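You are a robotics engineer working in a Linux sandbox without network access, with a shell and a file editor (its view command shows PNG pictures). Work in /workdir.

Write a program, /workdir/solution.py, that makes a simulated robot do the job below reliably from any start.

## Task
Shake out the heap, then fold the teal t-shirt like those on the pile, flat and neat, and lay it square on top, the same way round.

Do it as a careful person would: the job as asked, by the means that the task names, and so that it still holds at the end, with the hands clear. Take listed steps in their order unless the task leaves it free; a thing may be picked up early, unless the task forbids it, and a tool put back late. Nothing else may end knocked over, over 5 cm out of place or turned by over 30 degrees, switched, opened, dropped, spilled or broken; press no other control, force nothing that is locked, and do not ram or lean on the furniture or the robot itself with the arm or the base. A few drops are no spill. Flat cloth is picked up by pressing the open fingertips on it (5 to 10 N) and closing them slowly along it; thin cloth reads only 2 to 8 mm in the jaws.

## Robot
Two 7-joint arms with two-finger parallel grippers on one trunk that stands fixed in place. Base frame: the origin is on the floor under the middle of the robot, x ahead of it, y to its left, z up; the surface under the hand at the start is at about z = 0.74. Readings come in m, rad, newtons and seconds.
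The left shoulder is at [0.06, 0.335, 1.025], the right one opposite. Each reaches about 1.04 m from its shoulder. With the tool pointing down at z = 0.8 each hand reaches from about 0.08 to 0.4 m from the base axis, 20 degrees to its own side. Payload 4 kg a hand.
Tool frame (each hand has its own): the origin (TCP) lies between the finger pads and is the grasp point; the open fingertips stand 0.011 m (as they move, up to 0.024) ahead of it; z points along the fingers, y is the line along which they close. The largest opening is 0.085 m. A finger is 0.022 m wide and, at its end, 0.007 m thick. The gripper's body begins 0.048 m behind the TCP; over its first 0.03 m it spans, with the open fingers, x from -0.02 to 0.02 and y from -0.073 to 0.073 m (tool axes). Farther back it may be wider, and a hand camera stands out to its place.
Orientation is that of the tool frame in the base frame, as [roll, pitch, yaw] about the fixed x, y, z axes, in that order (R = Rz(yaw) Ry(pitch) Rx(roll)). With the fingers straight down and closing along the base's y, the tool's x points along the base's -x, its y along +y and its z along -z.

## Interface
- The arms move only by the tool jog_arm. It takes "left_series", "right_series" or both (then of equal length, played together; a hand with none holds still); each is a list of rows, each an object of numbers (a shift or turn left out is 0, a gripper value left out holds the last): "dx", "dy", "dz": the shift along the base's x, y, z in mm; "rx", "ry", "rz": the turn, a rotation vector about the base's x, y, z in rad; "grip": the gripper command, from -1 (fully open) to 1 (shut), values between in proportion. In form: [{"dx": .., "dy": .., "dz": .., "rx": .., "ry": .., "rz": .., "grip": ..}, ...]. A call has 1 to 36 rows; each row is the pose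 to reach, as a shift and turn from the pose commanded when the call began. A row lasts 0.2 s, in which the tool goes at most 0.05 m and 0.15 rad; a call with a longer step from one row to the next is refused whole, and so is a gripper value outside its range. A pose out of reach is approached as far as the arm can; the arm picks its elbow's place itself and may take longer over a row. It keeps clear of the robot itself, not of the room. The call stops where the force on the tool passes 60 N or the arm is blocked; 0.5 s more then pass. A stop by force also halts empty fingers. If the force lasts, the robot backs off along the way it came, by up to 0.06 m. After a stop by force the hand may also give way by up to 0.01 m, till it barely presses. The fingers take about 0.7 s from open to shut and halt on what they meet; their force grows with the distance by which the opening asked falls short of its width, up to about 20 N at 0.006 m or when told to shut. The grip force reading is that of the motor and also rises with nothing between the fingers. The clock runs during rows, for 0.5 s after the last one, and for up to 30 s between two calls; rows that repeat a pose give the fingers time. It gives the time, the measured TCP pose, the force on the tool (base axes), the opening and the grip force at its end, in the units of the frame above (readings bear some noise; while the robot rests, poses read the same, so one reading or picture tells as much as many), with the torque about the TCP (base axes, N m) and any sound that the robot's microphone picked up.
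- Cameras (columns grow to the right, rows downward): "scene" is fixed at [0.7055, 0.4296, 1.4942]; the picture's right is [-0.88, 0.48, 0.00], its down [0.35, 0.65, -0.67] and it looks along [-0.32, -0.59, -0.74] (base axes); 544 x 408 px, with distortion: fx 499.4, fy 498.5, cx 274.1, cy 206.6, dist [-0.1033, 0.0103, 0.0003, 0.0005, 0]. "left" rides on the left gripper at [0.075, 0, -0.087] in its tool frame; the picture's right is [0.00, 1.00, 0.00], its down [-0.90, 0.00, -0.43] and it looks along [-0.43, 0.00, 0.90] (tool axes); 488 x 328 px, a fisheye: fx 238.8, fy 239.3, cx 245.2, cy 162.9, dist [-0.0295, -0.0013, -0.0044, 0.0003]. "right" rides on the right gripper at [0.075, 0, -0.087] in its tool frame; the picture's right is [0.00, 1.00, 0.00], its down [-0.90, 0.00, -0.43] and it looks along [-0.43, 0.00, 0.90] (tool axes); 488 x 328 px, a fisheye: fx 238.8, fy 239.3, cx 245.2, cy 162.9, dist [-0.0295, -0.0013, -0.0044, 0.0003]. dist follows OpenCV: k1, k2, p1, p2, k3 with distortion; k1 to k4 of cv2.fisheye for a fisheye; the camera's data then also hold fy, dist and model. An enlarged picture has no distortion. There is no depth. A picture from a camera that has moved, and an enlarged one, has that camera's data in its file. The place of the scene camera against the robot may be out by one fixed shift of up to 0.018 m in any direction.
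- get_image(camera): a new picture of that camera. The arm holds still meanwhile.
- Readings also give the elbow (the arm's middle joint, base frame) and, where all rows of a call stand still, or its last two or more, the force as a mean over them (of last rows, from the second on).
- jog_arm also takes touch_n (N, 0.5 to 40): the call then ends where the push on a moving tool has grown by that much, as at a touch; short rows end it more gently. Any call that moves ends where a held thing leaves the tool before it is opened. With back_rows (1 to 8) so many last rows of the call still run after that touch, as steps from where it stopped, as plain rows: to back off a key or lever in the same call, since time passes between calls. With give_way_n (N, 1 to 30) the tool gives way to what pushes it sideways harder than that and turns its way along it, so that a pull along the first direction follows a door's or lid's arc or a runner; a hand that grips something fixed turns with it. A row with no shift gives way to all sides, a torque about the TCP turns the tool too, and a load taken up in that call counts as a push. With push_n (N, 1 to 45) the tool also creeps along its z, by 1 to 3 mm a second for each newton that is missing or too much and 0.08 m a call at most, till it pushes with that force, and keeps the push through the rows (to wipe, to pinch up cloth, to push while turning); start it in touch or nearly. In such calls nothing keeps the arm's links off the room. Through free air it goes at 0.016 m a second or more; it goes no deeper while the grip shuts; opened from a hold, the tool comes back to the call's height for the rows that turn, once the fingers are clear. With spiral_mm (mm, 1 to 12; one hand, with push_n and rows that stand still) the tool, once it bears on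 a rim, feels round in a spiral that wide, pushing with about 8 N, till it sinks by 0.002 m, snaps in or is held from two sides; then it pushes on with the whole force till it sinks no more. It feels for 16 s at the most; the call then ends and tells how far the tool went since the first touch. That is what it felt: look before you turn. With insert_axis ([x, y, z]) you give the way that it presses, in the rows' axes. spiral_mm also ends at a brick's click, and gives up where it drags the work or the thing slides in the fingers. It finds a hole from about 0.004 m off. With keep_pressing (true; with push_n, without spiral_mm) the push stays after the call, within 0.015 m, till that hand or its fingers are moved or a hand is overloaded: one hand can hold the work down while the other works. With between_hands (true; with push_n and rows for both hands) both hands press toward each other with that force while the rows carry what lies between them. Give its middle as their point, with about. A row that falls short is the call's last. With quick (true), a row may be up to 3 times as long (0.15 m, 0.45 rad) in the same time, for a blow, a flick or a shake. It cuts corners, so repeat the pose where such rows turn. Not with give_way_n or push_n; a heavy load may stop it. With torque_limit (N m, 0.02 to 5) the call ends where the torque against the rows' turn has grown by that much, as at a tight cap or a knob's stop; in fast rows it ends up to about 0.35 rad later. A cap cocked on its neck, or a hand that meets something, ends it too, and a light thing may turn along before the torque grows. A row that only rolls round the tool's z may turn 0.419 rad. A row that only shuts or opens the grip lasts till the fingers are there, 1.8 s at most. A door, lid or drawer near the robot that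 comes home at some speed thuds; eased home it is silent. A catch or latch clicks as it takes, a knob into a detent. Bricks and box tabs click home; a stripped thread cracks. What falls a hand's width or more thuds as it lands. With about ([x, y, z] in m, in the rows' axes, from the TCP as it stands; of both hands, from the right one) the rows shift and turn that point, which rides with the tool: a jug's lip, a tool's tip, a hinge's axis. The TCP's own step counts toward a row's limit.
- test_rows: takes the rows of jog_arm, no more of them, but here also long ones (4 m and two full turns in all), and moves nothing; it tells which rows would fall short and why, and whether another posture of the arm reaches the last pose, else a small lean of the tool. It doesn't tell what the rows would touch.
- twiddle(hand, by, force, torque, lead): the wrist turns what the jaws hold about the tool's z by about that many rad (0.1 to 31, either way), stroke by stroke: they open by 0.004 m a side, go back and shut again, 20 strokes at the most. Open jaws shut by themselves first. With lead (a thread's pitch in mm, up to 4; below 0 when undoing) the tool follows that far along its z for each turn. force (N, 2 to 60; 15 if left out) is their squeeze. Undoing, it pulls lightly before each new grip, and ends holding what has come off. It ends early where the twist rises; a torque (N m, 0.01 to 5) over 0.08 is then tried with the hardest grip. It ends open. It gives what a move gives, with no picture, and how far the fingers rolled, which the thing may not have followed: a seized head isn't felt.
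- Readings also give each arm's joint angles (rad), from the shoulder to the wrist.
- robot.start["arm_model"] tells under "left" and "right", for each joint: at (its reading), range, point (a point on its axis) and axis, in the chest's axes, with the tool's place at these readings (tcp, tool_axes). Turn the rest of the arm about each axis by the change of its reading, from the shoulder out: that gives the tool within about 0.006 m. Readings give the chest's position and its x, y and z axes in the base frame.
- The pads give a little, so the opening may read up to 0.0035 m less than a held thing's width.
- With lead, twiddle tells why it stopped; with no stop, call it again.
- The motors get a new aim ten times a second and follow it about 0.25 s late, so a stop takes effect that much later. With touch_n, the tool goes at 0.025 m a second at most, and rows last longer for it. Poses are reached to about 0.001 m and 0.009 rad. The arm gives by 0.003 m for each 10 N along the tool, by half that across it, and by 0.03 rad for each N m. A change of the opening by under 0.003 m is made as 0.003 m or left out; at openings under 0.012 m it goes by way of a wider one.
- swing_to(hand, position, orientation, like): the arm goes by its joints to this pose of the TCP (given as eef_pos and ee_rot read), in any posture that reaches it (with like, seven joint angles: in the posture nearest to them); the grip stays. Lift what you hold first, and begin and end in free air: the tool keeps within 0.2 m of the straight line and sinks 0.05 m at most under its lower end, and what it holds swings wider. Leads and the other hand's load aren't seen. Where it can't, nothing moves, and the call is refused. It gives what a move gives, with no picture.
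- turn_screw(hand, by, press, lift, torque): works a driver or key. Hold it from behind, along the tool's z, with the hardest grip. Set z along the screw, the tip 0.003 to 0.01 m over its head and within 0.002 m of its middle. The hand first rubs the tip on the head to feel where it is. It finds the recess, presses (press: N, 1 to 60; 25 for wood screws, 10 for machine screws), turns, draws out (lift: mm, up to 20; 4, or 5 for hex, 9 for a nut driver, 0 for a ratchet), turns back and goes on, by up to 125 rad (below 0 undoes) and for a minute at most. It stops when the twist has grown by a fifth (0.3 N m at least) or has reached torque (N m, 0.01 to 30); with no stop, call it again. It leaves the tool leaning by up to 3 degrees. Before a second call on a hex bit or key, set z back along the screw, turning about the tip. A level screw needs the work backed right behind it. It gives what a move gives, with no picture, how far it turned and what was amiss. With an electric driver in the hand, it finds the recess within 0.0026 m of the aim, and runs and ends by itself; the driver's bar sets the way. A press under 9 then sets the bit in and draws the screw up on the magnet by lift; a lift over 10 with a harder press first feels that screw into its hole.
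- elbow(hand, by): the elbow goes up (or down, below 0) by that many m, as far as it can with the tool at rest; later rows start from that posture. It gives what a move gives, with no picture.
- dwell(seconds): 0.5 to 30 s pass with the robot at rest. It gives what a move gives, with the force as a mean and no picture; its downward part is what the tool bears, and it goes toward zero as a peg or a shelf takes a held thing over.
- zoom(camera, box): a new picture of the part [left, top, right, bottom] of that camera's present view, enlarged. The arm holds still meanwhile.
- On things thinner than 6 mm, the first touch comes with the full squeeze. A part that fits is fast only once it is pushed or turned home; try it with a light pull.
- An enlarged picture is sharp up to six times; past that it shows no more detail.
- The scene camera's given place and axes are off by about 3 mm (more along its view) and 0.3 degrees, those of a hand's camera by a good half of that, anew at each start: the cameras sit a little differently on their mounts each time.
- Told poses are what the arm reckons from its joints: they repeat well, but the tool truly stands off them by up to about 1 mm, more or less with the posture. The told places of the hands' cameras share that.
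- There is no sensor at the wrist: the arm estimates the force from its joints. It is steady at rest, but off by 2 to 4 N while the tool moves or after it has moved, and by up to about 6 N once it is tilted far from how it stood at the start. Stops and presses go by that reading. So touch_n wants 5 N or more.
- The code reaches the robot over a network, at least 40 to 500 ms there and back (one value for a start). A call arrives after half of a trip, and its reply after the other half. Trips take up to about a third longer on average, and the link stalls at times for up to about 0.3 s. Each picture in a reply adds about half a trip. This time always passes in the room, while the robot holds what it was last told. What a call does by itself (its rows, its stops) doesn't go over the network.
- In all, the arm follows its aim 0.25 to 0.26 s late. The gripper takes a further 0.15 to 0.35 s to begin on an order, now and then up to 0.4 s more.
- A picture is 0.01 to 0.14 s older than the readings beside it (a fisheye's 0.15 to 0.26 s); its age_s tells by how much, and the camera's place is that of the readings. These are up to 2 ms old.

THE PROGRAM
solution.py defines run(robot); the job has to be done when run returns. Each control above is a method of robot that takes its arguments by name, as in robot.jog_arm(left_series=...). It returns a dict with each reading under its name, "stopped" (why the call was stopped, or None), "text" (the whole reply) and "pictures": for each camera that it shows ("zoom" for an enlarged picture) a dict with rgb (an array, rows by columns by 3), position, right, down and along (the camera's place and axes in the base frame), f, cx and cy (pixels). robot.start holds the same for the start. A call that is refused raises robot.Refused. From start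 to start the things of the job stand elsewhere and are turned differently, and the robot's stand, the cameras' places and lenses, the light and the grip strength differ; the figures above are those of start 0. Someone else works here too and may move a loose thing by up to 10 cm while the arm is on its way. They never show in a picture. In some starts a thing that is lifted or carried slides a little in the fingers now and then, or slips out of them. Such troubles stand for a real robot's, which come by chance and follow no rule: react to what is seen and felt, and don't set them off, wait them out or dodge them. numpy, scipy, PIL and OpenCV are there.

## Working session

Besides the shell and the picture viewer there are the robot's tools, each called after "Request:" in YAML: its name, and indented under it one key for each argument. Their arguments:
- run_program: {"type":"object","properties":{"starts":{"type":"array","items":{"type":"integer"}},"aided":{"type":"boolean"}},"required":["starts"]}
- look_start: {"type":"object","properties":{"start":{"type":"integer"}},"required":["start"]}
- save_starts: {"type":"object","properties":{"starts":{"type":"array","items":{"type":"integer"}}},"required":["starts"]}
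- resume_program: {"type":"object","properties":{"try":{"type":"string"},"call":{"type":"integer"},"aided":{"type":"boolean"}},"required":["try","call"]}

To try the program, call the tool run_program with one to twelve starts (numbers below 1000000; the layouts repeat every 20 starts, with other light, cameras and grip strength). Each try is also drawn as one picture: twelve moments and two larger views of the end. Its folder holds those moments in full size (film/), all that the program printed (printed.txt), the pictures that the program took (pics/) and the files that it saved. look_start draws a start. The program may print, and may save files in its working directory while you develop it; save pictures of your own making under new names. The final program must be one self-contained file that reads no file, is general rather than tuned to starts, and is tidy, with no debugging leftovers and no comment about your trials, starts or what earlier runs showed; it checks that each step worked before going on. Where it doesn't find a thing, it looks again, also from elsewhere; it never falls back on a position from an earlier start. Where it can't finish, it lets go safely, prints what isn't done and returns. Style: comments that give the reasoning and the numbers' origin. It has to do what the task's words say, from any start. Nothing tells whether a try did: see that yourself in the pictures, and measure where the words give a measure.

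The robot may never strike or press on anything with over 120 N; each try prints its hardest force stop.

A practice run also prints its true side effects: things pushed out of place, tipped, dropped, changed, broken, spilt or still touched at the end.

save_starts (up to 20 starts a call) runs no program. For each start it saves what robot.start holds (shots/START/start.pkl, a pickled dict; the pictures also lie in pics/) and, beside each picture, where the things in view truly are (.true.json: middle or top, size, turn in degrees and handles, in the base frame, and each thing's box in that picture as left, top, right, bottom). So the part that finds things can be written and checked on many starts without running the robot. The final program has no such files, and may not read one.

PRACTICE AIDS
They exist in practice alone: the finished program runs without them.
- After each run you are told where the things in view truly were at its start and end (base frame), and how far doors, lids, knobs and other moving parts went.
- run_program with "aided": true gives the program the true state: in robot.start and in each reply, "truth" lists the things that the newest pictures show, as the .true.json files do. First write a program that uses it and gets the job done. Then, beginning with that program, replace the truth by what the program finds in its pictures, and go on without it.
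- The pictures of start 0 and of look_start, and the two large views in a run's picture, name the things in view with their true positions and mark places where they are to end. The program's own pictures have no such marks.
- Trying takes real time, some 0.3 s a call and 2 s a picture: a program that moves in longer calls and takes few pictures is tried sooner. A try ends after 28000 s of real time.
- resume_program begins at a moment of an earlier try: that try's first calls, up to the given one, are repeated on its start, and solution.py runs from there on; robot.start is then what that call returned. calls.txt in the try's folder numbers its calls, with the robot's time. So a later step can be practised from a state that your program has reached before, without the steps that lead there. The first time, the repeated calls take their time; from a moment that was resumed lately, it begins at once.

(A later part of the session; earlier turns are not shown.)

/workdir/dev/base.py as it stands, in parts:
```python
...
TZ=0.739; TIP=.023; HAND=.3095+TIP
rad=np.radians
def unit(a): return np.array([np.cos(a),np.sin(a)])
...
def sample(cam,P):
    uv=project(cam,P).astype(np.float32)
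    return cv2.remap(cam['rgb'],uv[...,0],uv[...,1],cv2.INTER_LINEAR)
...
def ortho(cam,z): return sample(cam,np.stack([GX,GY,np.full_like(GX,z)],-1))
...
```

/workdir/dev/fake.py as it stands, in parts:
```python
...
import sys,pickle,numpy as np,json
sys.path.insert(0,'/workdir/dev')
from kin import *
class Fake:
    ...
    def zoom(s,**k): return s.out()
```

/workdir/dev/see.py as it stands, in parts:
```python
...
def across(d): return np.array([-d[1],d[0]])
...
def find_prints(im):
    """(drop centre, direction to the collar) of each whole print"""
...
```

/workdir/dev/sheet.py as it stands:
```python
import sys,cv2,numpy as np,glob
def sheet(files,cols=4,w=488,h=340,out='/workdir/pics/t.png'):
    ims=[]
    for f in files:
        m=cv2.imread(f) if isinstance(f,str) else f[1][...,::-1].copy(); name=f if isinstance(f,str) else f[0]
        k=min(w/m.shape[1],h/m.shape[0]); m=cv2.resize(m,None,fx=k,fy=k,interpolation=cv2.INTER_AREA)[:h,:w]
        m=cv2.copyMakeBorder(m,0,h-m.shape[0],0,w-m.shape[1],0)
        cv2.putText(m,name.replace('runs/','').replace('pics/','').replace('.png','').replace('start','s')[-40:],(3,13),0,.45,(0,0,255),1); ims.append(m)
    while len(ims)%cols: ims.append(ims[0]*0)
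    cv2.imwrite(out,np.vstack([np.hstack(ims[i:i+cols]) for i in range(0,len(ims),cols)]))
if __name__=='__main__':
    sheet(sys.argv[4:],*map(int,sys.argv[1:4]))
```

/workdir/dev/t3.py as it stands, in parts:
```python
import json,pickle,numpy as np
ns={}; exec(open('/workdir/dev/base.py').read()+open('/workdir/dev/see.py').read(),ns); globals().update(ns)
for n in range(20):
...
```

```bash
cd /workdir; r=$(ls -d runs/014*); head -22 $r/printed.txt | cut -c1-170; python3 dev/sheet.py 5 340 330 $(ls $r/pics/*zoom*.png | tail -5) $(ls $r/pics/*scene*.png | tail -4)
```

```text
1 clear(1) t=95/2  l[361,140,1350,0,27] w85 F2 q0.1 s3 r[359,-180,1350,0,27] w85 F-2 q-0.1 s-9
   LIKE [-0.1  0.4 -1.9  0.9  1.1  2.2 -1.1] [-0.3  0.2 -1.7  0.9  0.7  2.  -0.9]
prints [([0.642, -0.057], np.float64(-0.0)), ([0.645, -0.054], np.float64(0.1))]
frame [ 0.87  -0.056] 0.0
pile [ 0.45198445 -0.63203184] -6.030958286603506
9 pinch(12) t=123/95  l[519,144,743,-90,0] w2 F3 q-0.0 s33 r[519,-255,744,90,0] w6 F2 q-0.3 s34
10 lift(16) t=127/127  l[719,136,1112,0,20] w2 F-0 q0.1 s38 r[720,-255,1112,0,16] w2 F-2 q-0.1 s43
11 scene TRUE [[672,161,784],[663,-274,786],[705,-256,855],[718,136,872],[747,-56,743]] 0.14 1.119
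12 half(23) t=133/172  l[335,135,754,0,-10] w25 F1 q0.0 s31 r[334,-254,755,0,-10] w25 F-1 q-0.3 s31
13 clear(2) t=135/179  l[335,135,834,0,-10] w85 F-0 q-0.1 s31 r[335,-255,834,0,-10] w85 F-0 q-0.5 s31
   LIKE [-0.1  0.4 -1.9  0.9  1.1  2.2 -1.1] [-0.3  0.2 -1.7  0.9  0.7  2.  -0.9]
16 left TRUE [[620,158,742],[596,-274,747],[581,-256,763],[566,143,751],[691,-48,748]] 0.44 0.782
prints [([0.452, -0.057], np.float64(3.3)), ([0.455, -0.055], np.float64(3.3))]
frame [ 0.68  -0.043] 3.3
21 pinch(12) t=162/289  l[364,-205,745,3,0] w2 F5 q0.8 s33 r[627,-187,746,3,0] w7 F5 q-0.2 s59
22 raise(12) t=165/314  l[353,-32,967,-80,5] w2 F-0 q0.3 s27 r[620,-19,966,3,0] w6 F-2 q0.2 s61
23 scene TRUE [[620,157,742],[618,-28,880],[548,-51,825],[568,140,751],[686,24,843]] 0.25 0.984
stop at 0.04621254647901632
24 drag(26) t=171/363  l[304,-570,803,-80,45] w2 F-0 q1.1 s38 r[571,-597,804,-6,0] w6 F-1 q-1.0 s62
25 scene TRUE [[608,-238,742],[582,-524,781],[481,-457,747],[562,-260,751],[646,-481,766]] 0.36 0.822
26 let go(17) t=176/408  l[401,-100,1001,-50,30] w25 F2 q0.2 s24 r[571,-598,804,-6,0] w6 F-1 q-1.0 s62
27 on(9) t=179/435  l[401,-100,1001,-50,30] w25 F1 q0.2 s24 r[559,-706,799,-6,0] w26 F-1 q-1.1 s64
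```

View /workdir/pics/t.png

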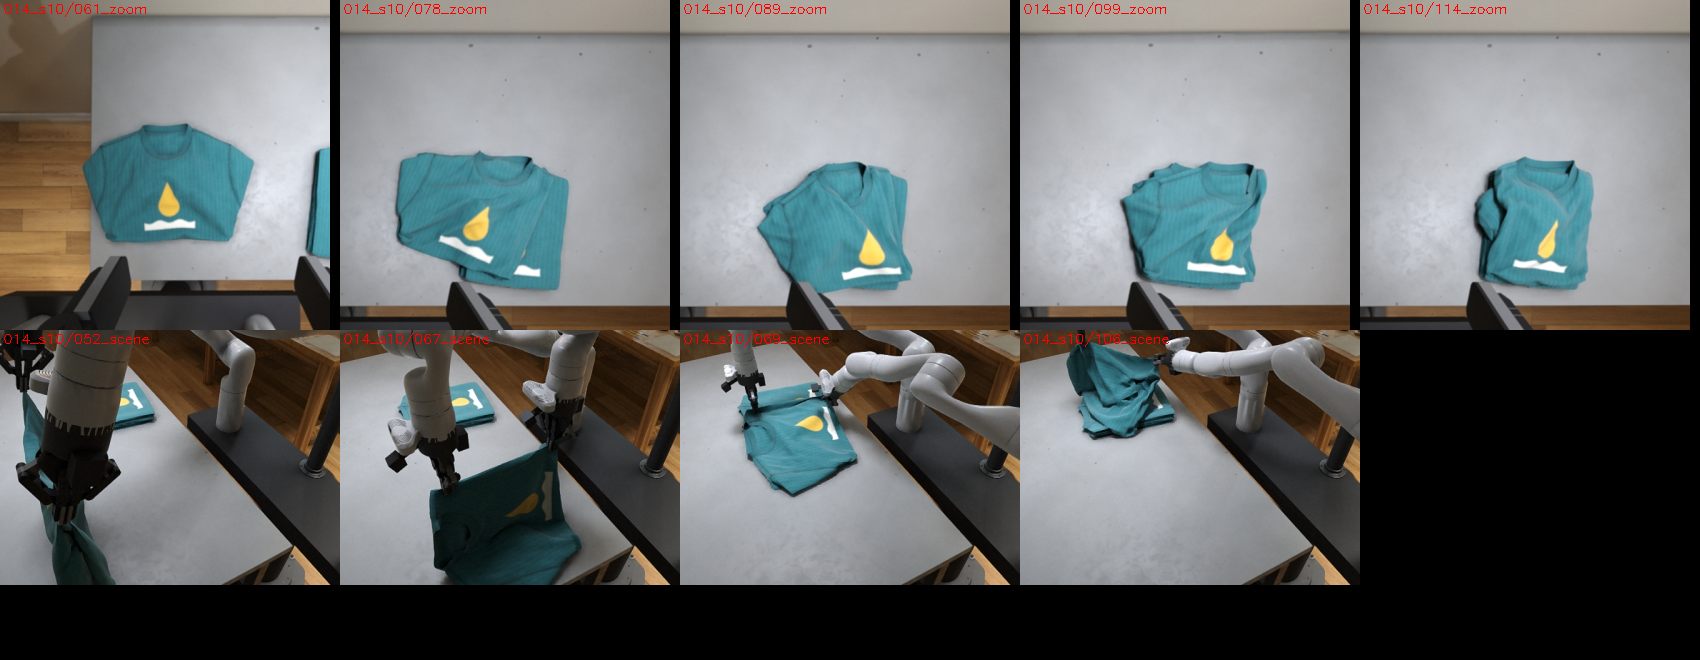

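```bash
cd /workdir; cat > dev/off.py <<'E'
import sys; sys.path.insert(0,'/workdir/dev')
exec(open('/workdir/dev/base.py').read()); exec(open('/workdir/dev/see.py').read())
import glob
from sheet import sheet
def load(f):
    if f.endswith('npz'):
        z=np.load(f,allow_pickle=True); return {k:(z[k].item() if z[k].ndim==0 else z[k]) for k in z}
    c=json.load(open(f[:-4]+'.json')); c['rgb']=cv2.imread(f)[...,::-1].copy(); return c
def patch(cam,o,u,z,half=.3,res=.001):
    A,B=np.meshgrid(np.arange(half,-half,-res),np.arange(half,-half,-res),indexing='ij'); v=across(u)
    im=sample(cam,np.stack([o[0]+A*u[0]+B*v[0],o[1]+A*u[1]+B*v[1],np.full_like(A,z)],-1)).copy()
    return im
def grid(im,half=.3,res=.001):
    for k in np.arange(-.25,.26,.05):
        p=int(round((half-k)/res)); c=(255,0,0) if abs(k)<1e-6 else (255,255,0)
        for q in np.arange(-.25,.26,.05): cv2.circle(im,(p,int(round((half-q)/res))),1,c,-1)
    return im
E
python3 - <<'E'
exec(open('/workdir/dev/off.py').read())
r='runs/014_start10/pics/'; fs=sorted(glob.glob(r+'*zoom.png')); print(fs)
ims=[]
c=load(fs[-6]); ims.append(('flat',grid(patch(c,np.array([.643,-.056]),unit(0),TZ+.004))))
c=load(fs[-5]); ims.append(('half',grid(patch(c,np.array([.4535,-.056]),unit(rad(3.3)),TZ+.012))))
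c=load(sorted(glob.glob(r+'*right.png'))[-6]); p=find_prints(ortho(c,.779)); print(p); p=min(p,key=lambda p:p[0][1]); ims.append(('pile',grid(patch(c,p[0],p[1],.779))))
sheet(ims,3,600,600)
E
```

```text
['runs/014_start10/pics/044_zoom.png', 'runs/014_start10/pics/061_zoom.png', 'runs/014_start10/pics/078_zoom.png', 'runs/014_start10/pics/089_zoom.png', 'runs/014_start10/pics/099_zoom.png', 'runs/014_start10/pics/114_zoom.png']
[(array([ 0.39728886, -0.62625322]), array([ 0.99446527, -0.10506581])), (array([ 0.63182862, -0.06018082]), array([0.99999608, 0.00280072]))]
```

View /workdir/pics/t.png

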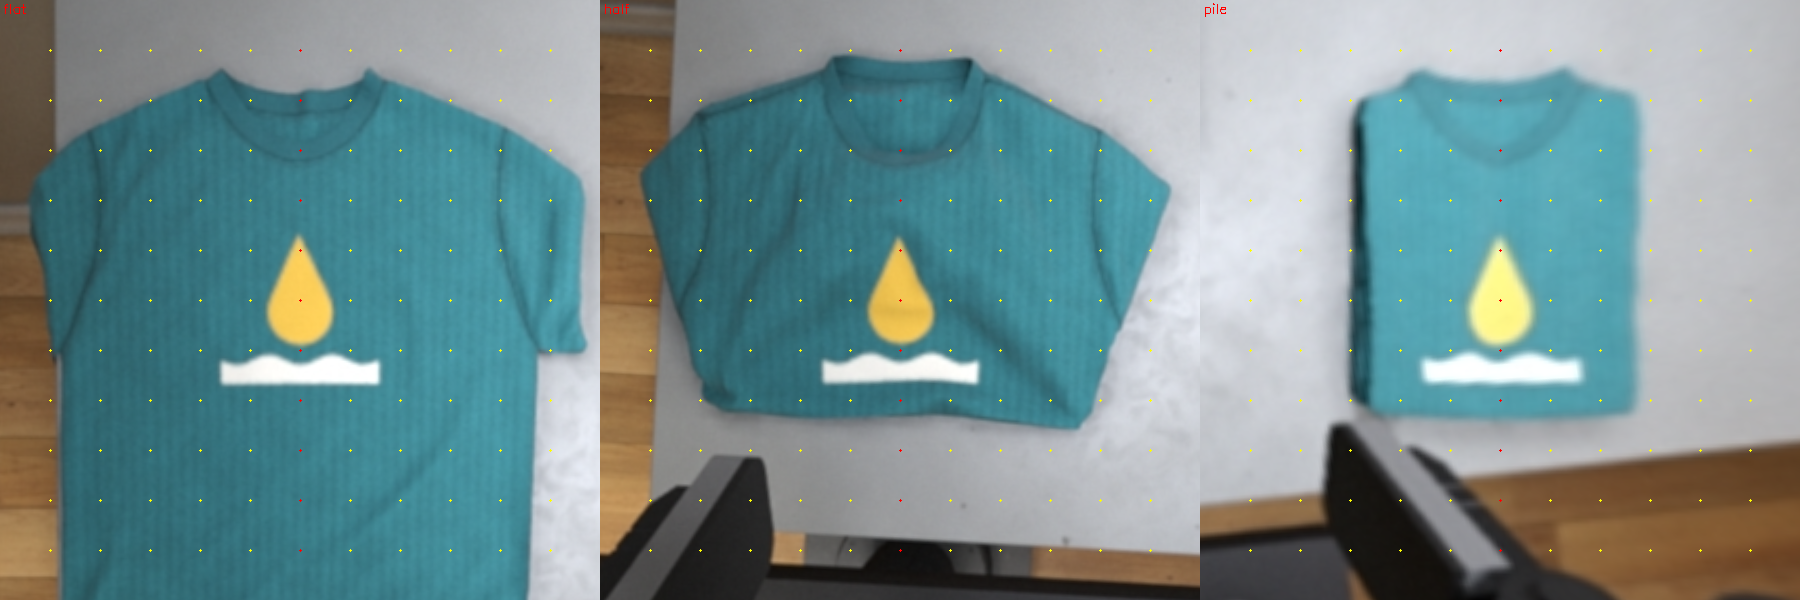

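```bash
cd /workdir; ls; ls dev runs; wc -l dev/*.py; cat dev/base.py
```

```text
dev
geo.py
pics
runs
shots
solution.py
start0
dev:
base.py
chk.py
dry.py
e1.py
e10.py
e11.py
e2.py
e3.py
e4.py
e5.py
e6.py
e7.py
e8.py
e9.py
fake.py
fitik.py
job.py
kin.py
off.py
see.py
sheet.py
t1.py
t2.py
t3.py

runs:
002_start1
003_start0
004_start0
004_start1
004_start2
005_start0
006_start0
007_start0
007_start1
007_start10
007_start12
007_start18
007_start2
007_start7
007_start8
008_start0
009_start10
010_start10
011_start10
012_start10
013_start10
014_start10
  160 dev/base.py
   12 dev/chk.py
   17 dev/dry.py
   13 dev/e1.py
   55 dev/e10.py
   49 dev/e11.py
   38 dev/e2.py
   26 dev/e3.py
   25 dev/e4.py
   82 dev/e5.py
   23 dev/e6.py
   70 dev/e7.py
   73 dev/e8.py
   75 dev/e9.py
   36 dev/fake.py
   28 dev/fitik.py
   36 dev/job.py
   38 dev/kin.py
   17 dev/off.py
   75 dev/see.py
   12 dev/sheet.py
   18 dev/t1.py
   22 dev/t2.py
    9 dev/t3.py
 1009 total
import numpy as np, cv2, time, json
from scipy.spatial.transform import Rotation as Rot
HANDS=L,R='left','right'
SIDE={L:1,R:-1}; OTHER={L:R,R:L}
SHOULDER={h:np.array([.06,.335*SIDE[h],1.025]) for h in HANDS}
TZ=0.739; TIP=.023; HAND=.3095+TIP
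rad=np.radians
def unit(a): return np.array([np.cos(a),np.sin(a)])
def tool(head,tilt,roll=0.):
    return Rot.from_euler('zyz',rad(np.stack(np.broadcast_arrays(roll,-tilt,head),-1)))*Rot.from_matrix(np.diag([1.,-1,-1]))
def norm(v): return v/np.linalg.norm(v)
def swivel_axes(h,W):
    n=norm(W-SHOULDER[h]); up=norm([0,0,1]-n*n[2]); return n,up,np.cross(up,n)*SIDE[h]
def chain(m,q):
    M=np.eye(3); t=np.array([0,0,1.025]); ax=[];pt=[]
    for a,p,q0,qi in zip(np.array(m['axis']),np.array(m['point']),m['at'],q):
        ax.append(M@a); pt.append(M@p+t); Q=Rot.from_rotvec(a*(qi-q0)).as_matrix(); t=t+M@(p-Q@p); M=M@Q
    return M@m['tcp']+t,Rot.from_matrix(M@np.array(m['tool_axes']).T),np.array(ax),np.array(pt)
def posture(m,h,P,Q,swivel):
    z=Q.as_matrix()[:,2]; W=P-HAND*z; n,up,out=swivel_axes(h,W); d=min(np.linalg.norm(W-SHOULDER[h]),.73)
    a=(.421**2+d*d-.314**2)/(2*d); E=SHOULDER[h]+n*a+np.sqrt(.421**2-a*a)*(up*np.cos(rad(swivel))+out*np.sin(rad(swivel)))
    q=np.array([-.3,.9,-.8,1.4,.7,1.3,-.6])
    for _ in range(60):
        p,T,ax,pt=chain(m,q); e=np.r_[P-TIP*z-p,.3*(Q*T.inv()).as_rotvec(),.4*(E-pt[3])]
        J=np.vstack([np.cross(ax,p-pt).T,.3*ax.T,.4*np.cross(ax,pt[3]-pt).T*(np.arange(7)<3)])
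        dq=np.linalg.solve(J.T@J+1e-3*np.eye(7),J.T@e); q+=dq*min(1,.15/(abs(dq).max()+1e-9))
    return (q+np.pi)%(2*np.pi)-np.pi
def radial(h,P): return np.degrees(np.arctan2(P[1]-SHOULDER[h][1],P[0]-SHOULDER[h][0]))
def lean(h,P,head,tilt,far=.705):
    ts=np.arange(-50,125,.5); t=rad(ts)
    Z=np.c_[np.outer(np.sin(t),unit(rad(head))),-np.cos(t)]
    W=np.asarray(P)-HAND*Z-SHOULDER[h]; d=np.linalg.norm(W,axis=1)
    bend=np.arccos((W*Z).sum(1)/d)-np.arccos(np.clip((d*d+.314**2-.421**2)/(2*d*.314),-1,1))
    return ts[np.argmin(abs(ts-tilt)+1e4*(np.maximum(d-far,0)+np.maximum(.28-d,0)+.2*np.maximum(bend-1.88,0)))]
def at(xy,z,head=None,tilt=None,w=None,roll=None):
    return dict(P=np.array([xy[0],xy[1],z],float),head=head,tilt=tilt,w=w,roll=roll)
def gw(w): return float(np.clip(1-2*w/.085,-1,1))
def project(cam,P):
    P=np.asarray(P,float); d=P-np.asarray(cam['position'])
    x=d@np.asarray(cam['right']); y=d@np.asarray(cam['down']); z=d@np.asarray(cam['along'])
    k=cam.get('dist'); m=cam.get('model')
    if m=='fisheye':
        r=np.hypot(x,y)+1e-12; t=np.arctan2(r,z); t2=t*t
        s=t*(1+t2*(k[0]+t2*(k[1]+t2*(k[2]+t2*k[3]))))/r
        u,v=x*s,y*s; ok=t<1.25
    else:
        zz=np.maximum(z,1e-6); u,v=x/zz,y/zz; ok=(z>0)&(u*u+v*v<1.5)
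        if k is not None:
            r2=u*u+v*v; g=1+r2*(k[0]+r2*(k[1]+r2*k[4]))
            u,v=u*g+2*k[2]*u*v+k[3]*(r2+2*u*u), v*g+k[2]*(r2+2*v*v)+2*k[3]*u*v
    U=cam['f']*u+cam['cx']; V=cam.get('fy',cam['f'])*v+cam['cy']
    return np.stack([np.where(ok,U,-1e3),np.where(ok,V,-1e3)],-1)
def sample(cam,P):
    uv=project(cam,P).astype(np.float32)
    return cv2.remap(cam['rgb'],uv[...,0],uv[...,1],cv2.INTER_LINEAR)
RES=.002
GX,GY=np.meshgrid(np.arange(1.1,.1,-RES),np.arange(.3,-1.,-RES),indexing='ij')
def ortho(cam,z): return sample(cam,np.stack([GX,GY,np.full_like(GX,z)],-1))
def teal(im):
    f=cv2.GaussianBlur(im,(0,0),1).astype(np.float32)
    m=(np.minimum(f[...,1],f[...,2])-f[...,0])/(f.sum(-1)+15)>.07
    return cv2.morphologyEx(m.astype(np.uint8),cv2.MORPH_OPEN,np.ones((3,3),np.uint8))>0
class Rig:
    strict=True; hush=True
    def __init__(s,robot):
        s.r=robot; s.last=robot.start; s.ang={}; s.n=0; s.t0=time.time(); s.truth=robot.start.get('truth')
        for t in s.truth or []:
            if 'neck' in t: s.tee=t
    def tcp(s,h): return np.array(s.last[h+'_eef_pos'])
    def rot(s,h): return Rot.from_euler('xyz',s.last[h+'_ee_rot'])
    def pos(s,h): return s.tcp(h)+TIP*s.rot(h).as_matrix()[:,2]
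    def width(s,h): return s.last[h+'_width']
    def state(s,h):
        if h not in s.ang:
            M=s.rot(h).as_matrix(); head=np.degrees(np.arctan2(M[0,1],-M[1,1])); r=radial(h,s.pos(h))+20*SIDE[h]*-1
            head=r+(head-r+180)%360-180
            s.ang[h]=np.r_[head,np.degrees(np.arctan2(M[:2,2]@unit(rad(head)),-M[2,2])),0]
        return np.r_[s.pos(h),s.ang[h]]
    def swivel(s,h):
        n,up,out=swivel_axes(h,s.pos(h)-HAND*s.rot(h).as_matrix()[:,2]); e=s.last[h+'_elbow']-SHOULDER[h]
        return np.degrees(np.arctan2(e@out,e@up))
    def note(s,res,tag=''):
        if 'left_eef_pos' in res: s.last=res
        s.n+=1
        if tag and not tag.startswith('pic'):
            f=lambda v:str(np.round(v).astype(int).tolist()).replace(' ','')
            print(s.n,tag,'t=%.0f/%.0f'%(s.last['clock'],time.time()-s.t0),(res.get('stopped') or '').replace('stopped in ','').replace('the force on the tool changed by as much','touch')[:36],*['%s%s w%.0f F%.0f q%.1f s%.0f'%(h[0],f(s.state(h)[:5]*[1e3,1e3,1e3,1,1]),s.last[h+'_width']*1000,s.last[h+'_contact_force'][2],s.last[h+'_joint angles'][0],s.swivel(h)) for h in HANDS],flush=True)
            extra=[l.replace('out of reach, approached as far as the arm can','SHORT')[:150] for l in res['text'].split('\n') if l and not l.startswith(('clock','left_','right_','chest','truth','left joints','right joints','stopped in'))]
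            extra=[l for l in extra if 'stops so far' not in l]
            if extra: print('    ',extra)
        return res
    def play(s,paths,tag='',**kw):
        n=len(next(iter(paths.values())))
        for a in range(0,n,36):
            args={}
            for h,p in paths.items():
                p0,R0=s.tcp(h),s.rot(h); rows=[]
                for v,w in p[a:a+36]:
                    Q=tool(*v[3:]); d=(v[:3]-TIP*Q.as_matrix()[:,2]-p0)*1000; r=(Q*R0.inv()).as_rotvec()
                    row=dict(zip(('dx','dy','dz','rx','ry','rz'),map(float,[*d,*r])))
                    if w is not None: row['grip']=gw(w)
                    rows.append(row)
                args[h+'_series']=rows
            res=s.r.jog_arm(**args,**kw); s.last=res
            for h,p in paths.items():
                s.ang[h]=min((v for v,w in p[a:a+36][::-1]),key=lambda v:round((tool(*v[3:])*s.rot(h).inv()).magnitude(),1)+round(np.linalg.norm(v[:3]-s.pos(h)),2))[3:]
            s.note(res,tag+'(%d)'%len(rows))
            if 'out of reach' in res['text'] and s.strict: raise SystemError('short')
            if res['stopped']: break
        return res
    def plan(s,legs,step,turn):
        cur={h:s.state(h) for l in legs for h in l if h in HANDS}; out={h:[] for h in cur}
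        u=np.linspace(0,1,41)
        for l in legs:
            dense={}; cost=np.zeros(len(u)-1)
            for h in cur:
                t=l.get(h,{}); a=cur[h]; b=a.copy()
                if t.get('P') is not None: b[:3]=t['P']
                if t.get('head') is not None: b[3]=t['head']; b[5]=0
                if t.get('roll') is not None: b[5]=t['roll']
                b[4]=lean(h,b[:3],b[3],b[4] if t.get('tilt') is None else t['tilt']) if 'P' in t else b[4]
                V=a+u[:,None]*(b-a)
                if 'P' in t:
                    V[1:-1,4]=[lean(h,v[:3],v[3],v[4],.715) for v in V[1:-1]]
                dense[h]=V; D=np.diff(V,axis=0); Q=tool(*V[:,3:].T); ang=(Q[1:]*Q[:-1].inv()).magnitude()
                cost=np.maximum(cost,np.maximum((np.linalg.norm(D[:,:3],axis=1)+TIP*ang)/l.get('step',step),ang/turn)); cur[h]=b
            c=np.r_[0,np.cumsum(cost+1e-6)]; n=max(l.get('n',1),int(np.ceil(c[-1]-1e-3)))
            for h in cur:
                out[h]+=[(np.array([np.interp(c[-1]*i/n,c,x) for x in dense[h].T]),l.get(h,{}).get('w')) for i in range(1,n+1)]
        return out
    def go(s,*legs,step=0.045,turn=0.135,tag='go',**kw):
        return s.play(s.plan(legs,step,turn),tag,**kw)
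    def fast(s,*legs,step=.09,turn=.28,tag='fast'):
        return s.go(*legs,step=step,turn=turn,tag=tag,quick=True)
    def swing(s,h,t,swivel=45):
        ang=np.r_[t['head'],lean(h,t['P'],t['head'],t['tilt']),t['roll'] or 0]; Q=tool(*ang); like=posture(s.r.start['arm_model'][h],h,t['P'],Q,swivel)
        res=s.r.swing_to(hand=h,position=(t['P']-TIP*Q.as_matrix()[:,2]).tolist(),orientation=Q.as_euler('xyz').tolist(),like=like.tolist()); s.ang[h]=ang
        if abs(like-res[h+'_joint angles']).max()>.3: print('   LIKE',like.round(1),np.round(res[h+'_joint angles'],1))
        return s.note(res,'' if s.hush else 'swing')
    def pic(s,c):
        res=s.note(s.r.get_image(camera=c),'pic '+c)
        for t in res.get('truth',[]):
            if 'neck' in t:
                json.dump(t,open('truth%03d.json'%s.n,'w')); np.savez('pic%03d.npz'%s.n,**res['pictures'][c])
                if t['own_corners']!=getattr(s,'tee',{}).get('own_corners'): print(s.n,c,'TRUE',str(np.round(np.array(t['own_corners']+[t['neck']])*1000).astype(int).tolist()).replace(' ',''),t['lies_open'],t['top_z'])
                s.tee=t
        return res['pictures'][c]
    def pinch(s,spots,w=.045,z=TZ,via=(),sink=0.):
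        """spots: hand -> (xy, head, tilt)"""
        low={}
        for h,(xy,head,tilt) in spots.items():
            t=lean(h,[xy[0],xy[1],z+.01],head,tilt); low[h]=(xy,z+.011*abs(np.sin(rad(t)))-sink,head,t)
        lv=lambda dz,w=None,**kw:dict({h:at(xy,zz+dz,head,t,w) for h,(xy,zz,head,t) in low.items()},**kw)
        s.fast(*via,lv(.09,w),lv(.02,step=.04),lv(.006),lv(.001),lv(0),*[lv(dz,w*k) for dz,k in((.0005,.75),(.001,.5),(.0015,.25),(.002,0))],lv(.0025,n=2),tag='pinch')
    def unpinch(s,hands=HANDS,w=.045):
        return [{h:dict(w=w*k) for h in hands} for k in(.33,.66,1)]
    def up(s,dz,hands=HANDS,**kw): return {h:at(s.pos(h),s.pos(h)[2]+dz,**kw) for h in hands}
    def opened(s,hands=HANDS,w=.04): return dict({h:dict(w=w) for h in hands},n=4)
def pair(x,z,d,y=-.08,tilt=45,inw=20,turn=0):
    return {h:at(np.array([x,y])+SIDE[h]*d/2*unit(rad(90+turn)),z,-inw*SIDE[h]+turn*.4,tilt) for h in HANDS}
```

```bash
cd /workdir; cat dev/see.py dev/job.py dev/e11.py
```

```text
from scipy import ndimage as ndi
def to_px(P):
    P=np.asarray(P); return np.stack([(GY[0,0]-P[...,1])/RES,(GX[0,0]-P[...,0])/RES],-1)
def to_xy(p):
    p=np.asarray(p,float); return np.stack([GX[0,0]-p[...,1]*RES,GY[0,0]-p[...,0]*RES],-1)
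def fill(P):
    m=np.zeros(GX.shape,np.uint8); cv2.fillPoly(m,[np.round(to_px(P)*8).astype(np.int32)],1,shift=3); return m>0
def across(d): return np.array([-d[1],d[0]])
def norm(v): return v/np.linalg.norm(v)
def tealness(im):
    f=cv2.GaussianBlur(im.astype(np.float32),(0,0),.8)
    return (np.minimum(f[...,1],f[...,2])-f[...,0])/(f.sum(-1)+15)
def blobs(m,least):
    lab,n=ndi.label(m); size=np.bincount(lab.ravel())[1:]*RES**2
    return [lab==i+1 for i in np.argsort(-size) if size[i]>=least]
def points(m): return np.c_[GX[m],GY[m]]
def find_prints(im):
    """(drop centre, direction to the collar) of each whole print"""
    t=tealness(im)>.07; f=im.astype(np.float32); out=[]
    holes=blobs(ndi.binary_fill_holes(t)&~t,.001)
    yellow=lambda m:np.median((f[m][:,1]-f[m][:,2])/(f[m][:,1]+10))>.22
    for d in [m for m in holes if yellow(m)]:
        for b in [m for m in holes if not yellow(m)]:
            pd,pb=points(d),points(b); v=pd.mean(0)-pb.mean(0)
            if .04<np.linalg.norm(v)<.1:
                up=np.linalg.eigh(np.cov(pb.T))[1][:,0]; out.append((pd.mean(0),up*np.sign(up@v)))
    return out
class Pile:
    def __init__(s,drop,up):
        s.drop,s.up=drop,up; s.mid=drop+up*.055
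    def corners(s,margin=0.):
        return np.array([s.mid+a*(.172+margin)*s.up+b*(.136+margin)*across(s.up) for a,b in((1,1),(1,-1),(-1,-1),(-1,1))])
    def shade(s,cam,z):
        C=s.corners(.022); c=cam['position']; k=(c[2]-z)/(c[2]-TZ-.042)
        return fill(cv2.convexHull(np.r_[C,c[:2]+(C-c[:2])*k].astype(np.float32))[:,0])
def cloth_mask(cams,pile,z=TZ+.004,hull=False):
    score=[];seen=[]
    for c in cams:
        im=ortho(c,z); t=tealness(im); grey=im.astype(np.float32).sum(-1)
        dark=(grey<.3*np.median(grey[grey>0]))&(t<.04)
        dark=ndi.binary_dilation(ndi.binary_opening(dark,iterations=3),iterations=5)
        seen.append(~dark&~pile.shade(c,z))
        level=np.median(t[t>.07]) if (t>.07).any() else .2
        ground=np.median(t[(t<.04)&(t>-.08)&~dark])
        score.append(np.clip((t-ground)/(level-ground),0,1))
    score,seen=np.array(score),np.array(seen)
    v=np.where(seen,score,1).min(0)*seen.any(0) if hull else (score*seen).sum(0)/np.maximum(seen.sum(0),1)
    b=blobs(ndi.binary_opening(v>.38),.003)
    return ndi.binary_fill_holes(b[0]) if b else None
STEP=.003
def outline(m):
    """counter-clockwise, a point every STEP"""
    c=to_xy(max(cv2.findContours(m.astype(np.uint8),cv2.RETR_EXTERNAL,cv2.CHAIN_APPROX_NONE)[0],key=len)[:,0])
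    c=ndi.gaussian_filter1d(c,1.2,axis=0,mode='wrap')
    if np.sum(c[:,0]*np.roll(c[:,1],-1)-c[:,1]*np.roll(c[:,0],-1))<0: c=c[::-1]
    return resample(np.r_[c,c[:1]])
def resample(c):
    s=np.r_[0,np.cumsum(np.linalg.norm(np.diff(c,axis=0),axis=1))]; u=np.arange(0,s[-1],STEP)
    return np.c_[np.interp(u,s,c[:,0]),np.interp(u,s,c[:,1])]
# (toward the collar, sideways) from the line through the collar's points
NECK=np.array([[-.016,0],[-.0145,.022],[-.009,.048],[0,.070],[-.017,.083],[-.045,.205],[-.16,.36]])
def collar_scores(c):
    half=resample(NECK); half=half[:,0]+1j*half[:,1]; z=c[:,0]+1j*c[:,1]; n=len(z)
    def match(a,b):
        k=np.arange(-a,b+1); T=np.where(k<0,np.conj(half[abs(k)]),half[abs(k)]); best=None
        for sc in (.9,.95,1.,1.05):
            W=z[(np.arange(n)[:,None]+np.round(k*sc).astype(int))%n]; Wm=W.mean(1); T0=(T-T.mean())*sc
            r=((W-Wm[:,None])*np.conj(T0)).sum(1); r/=abs(r)
            e=np.sqrt((abs(W-Wm[:,None]-r[:,None]*T0)**2).mean(1)); o=Wm-r*T.mean()*sc
            if best is None: best=[e,r,o]
            else:
                w=e<best[0]; best=[np.where(w,x,y) for x,y in zip((e,r,o),best)]
        return best
    e,r,o=match(36,36); side=np.minimum(match(8,70)[0],match(70,8)[0])
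    return e,side,r,o
def span(g): return np.linalg.norm(g.pos(L)-g.pos(R))
def stretch(g,f=6,most=.16):
    d=(g.pos(L)-g.pos(R))/span(g)
    g.go({h:dict(P=g.pos(h)+d*most*SIDE[h]) for h in HANDS},step=.005,touch_n=f,tag='stretch')
    print('span %.3f'%span(g)); return span(g)
VIEW={L:at([.36,.14],1.35,0,27,.085),R:at([.36,-.18],1.35,0,27,.085)}
HOME=[0,0,-.85,.9,.35,1.9,-.65]
WINGS=[-.45,1.1,-1.6,1.2,1.3,1.3,-1.]
PARK={h:at([.62,.55*SIDE[h]],1.15,0,35,.085) for h in HANDS}
def deg(d): return np.degrees(np.arctan2(d[1],d[0]))
def heading(h,xy,d):
    r=radial(h,xy); off=(deg(d)-r+90)%180-90
    far=np.linalg.norm(xy-SHOULDER[h][:2]); lim=np.interp(far,[.33,.4,.68,.76,.9],[20,90,90,40,15])
    return r+np.clip(off,-lim,lim)
def corner(m,p,depth=.02):
    P=points(m); d=norm(P[np.linalg.norm(P-p,axis=1)<.045].mean(0)-p); return p+d*depth,d
def spot(h,m,p,depth=.02):
    q,d=corner(m,p,depth); return q,heading(h,q,d),0
class Job:
    def __init__(s,g): s.g=g; s.pile=None; s.box=[100,10,340,250]
    def ready(s,poses,swivel=35):
        for h,t in poses.items(): s.g.swing(h,t,swivel[h] if isinstance(swivel,dict) else swivel)
    def home(s,*via):
        g=s.g; g.fast(*via,{h:dict(w=.085) for h in HANDS},tag='clear')
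        for h in HANDS: g.swing(h,VIEW[h],55)
    def look(s,*via,hull=False,zoom=True):
        s.home(*via); g=s.g
        s.cams=[g.pic(h) for h in HANDS]
        if s.pile is None: s.pile=Pile(*min(find_prints(ortho(s.cams[1],TZ+.04)),key=lambda p:p[0][1]))
        if zoom: g.r.zoom(camera='right',box=s.box); g.n+=1
        m=cloth_mask(s.cams,s.pile,hull=hull); s.im=ortho(s.cams[1],TZ+.004); s.mark([])
        return m
    def mark(s,ps):
        for p in ps: cv2.circle(s.im,tuple(to_px(p).astype(int).tolist()),5,(255,255,0),1)
        cv2.imwrite('look%03d.png'%s.g.n,s.im[...,::-1])
    def truth(s): return np.array(s.g.tee['own_corners']+[s.g.tee['neck']])[:,:2]
    def chest(s,z):
        best=[]
        for c in s.cams: best+=[p for p in find_prints(ortho(c,z)) if z>TZ+.03 or np.linalg.norm(p[0]-s.pile.drop)>.15]
        print('prints',[(p[0].round(3).tolist(),round(deg(p[1]),1)) for p in best])
        s.u=norm(sum(p[1] for p in best)); s.o=np.mean([p[0] for p in best],0)+s.u*.227; s.v=across(s.u)
        print('frame',s.o.round(3),round(deg(s.u),1))
    def pt(s,t,b): return s.o-s.u*t+s.v*b
    def tent(s):
        g=s.g; sp={h:s.pt(.352,.2*SIDE[h]) for h in HANDS}; s.mark(sp.values()); hd={h:deg(s.u)-90*SIDE[h] for h in HANDS}
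        s.ready({h:at(sp[h],.9,hd[h],0) for h in HANDS})
        g.pinch({h:(sp[h],hd[h],0) for h in HANDS},w=.03); y=-.06
        leg=lambda x,z,d=.39,tl=0,**k:dict({h:at([x,y+d/2*SIDE[h]],z,-90*SIDE[h]+tl*0,0) for h in HANDS},**k)
        leg=lambda x,z,tl,d=.39,**k:dict({h:at([x,y+d/2*SIDE[h]],z,0,tl,roll=-90*SIDE[h]) for h in HANDS},**k)
        for h in HANDS: g.ang[h]=np.r_[0,0,g.ang[h][0]]
        g.go(g.up(.03),leg(.72,TZ+.375,15),dict(n=3),step=.035,tag='lift'); g.pic('scene')
        g.go(leg(.68,TZ+.33,10),leg(.37,TZ+.045,-10),leg(.335,TZ+.015,-10),*g.unpinch(w=.025),step=.03,tag='half')
        return s.look(g.up(.08))
    def right_side(s):
        g=s.g; W=.142; sp={L:s.pt(.325,-W),R:s.pt(.062,-W)}; s.mark(sp.values()); hd=deg(s.u); n=.325-.062+.004
        s.ready({R:at(sp[R],.9,hd,0),L:at(sp[L],.88,hd,0)},{L:35,R:65})
        g.pinch({h:(sp[h],hd,0) for h in HANDS},w=.03,z=TZ+.001)
        g.ang[L]=np.r_[-80,0,g.ang[L][0]+80]
        p=s.pile; pv=across(p.up); near=p.mid-p.up*(.325-.172); top=TZ+.04
        leg=lambda c,u,z,tl,**k:dict({L:at(c,z,-80,tl,roll=deg(u)+80),R:at(c+u*n,z,deg(u),0)},**k)
        g.go(leg(sp[L]+s.v*.01,s.u,TZ+.04,0),leg(sp[L]+s.v*.17,s.u,TZ+.23,5),dict(n=2),step=.035,tag='raise'); g.pic('scene')
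        b=max(-.17,(-.57-near[1])/pv[1]); print('stop at',b)
        g.go(leg(near+pv*.26,p.up,top+.05,10),leg(near+pv*.15,p.up,top+.03,20),leg(near+pv*b,p.up,top+.025,20),step=.025,tag='drag'); g.pic('scene')
        g.go(*g.unpinch([L],w=.025),g.up(.08,[L]),{L:at([.4,-.1],1.0,-50,30)},tag='let go')
        c=(b-.17)/2
        g.go({R:at(near+p.up*n+pv*c,top+.02)},*g.unpinch([R],w=.025),step=.02,tag='on')
        s.look(g.up(.08,[R]))
        for t,b0 in((0,b),(n,c)):
            a=near+p.up*t+pv*(b0+.02); hd=deg(p.up)-70*(t==0)*0
            s.ready({R:at(a,.92,hd,0)})
            g.pinch({R:(a,hd,0)},w=.03,z=top+.001)
            g.go(g.up(.012,[R]),{R:at(near+p.up*t+pv*-.15,top+.018)},*g.unpinch([R],w=.025),step=.02,tag='walk')
            s.look(g.up(.08,[R]))
    def left_side(s):
        g=s.g; W=.135; top=TZ+.04; p=s.pile; pv=across(p.up); sp={L:s.pt(.322,W-.01),R:s.pt(.062,W)}; s.mark(sp.values()); hd=deg(s.u)
        s.ready({R:at(sp[R],.93,hd,0),L:at(sp[L],.9,hd-75,35)})
        g.pinch({R:(sp[R],hd,0),L:(sp[L],hd-75,30)},w=.03,z=top+.001)
        to={L:p.mid-p.up*.15+pv*.115,R:p.mid+p.up*.113+pv*.127}
        leg=lambda c,u,z,tl,**k:dict({L:at(c[L]-pv*u*.55,top+z*.7,None,tl),R:at(c[R]-pv*u,top+z)},**k)
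        g.go(leg(sp,.01,.04,40),leg(sp,.17,.23,75),dict(n=2),step=.03,tag='raise'); g.pic('scene')
        g.go(leg(to,.15,.19,75),leg(to,.04,.06,70),leg(to,0,.03,60),*g.unpinch(w=.025),step=.022,tag='fold')
        s.look(g.up(.08))
def run(robot):
    j=Job(Rig(robot)); g=j.g; g.strict=False
    j.look(); j.chest(TZ+.004); print('pile',j.pile.mid,deg(j.pile.up)); j.tent(); j.chest(TZ+.012); j.box=[230,20,430,220]; j.right_side(); j.chest(TZ+.06); j.left_side()
```

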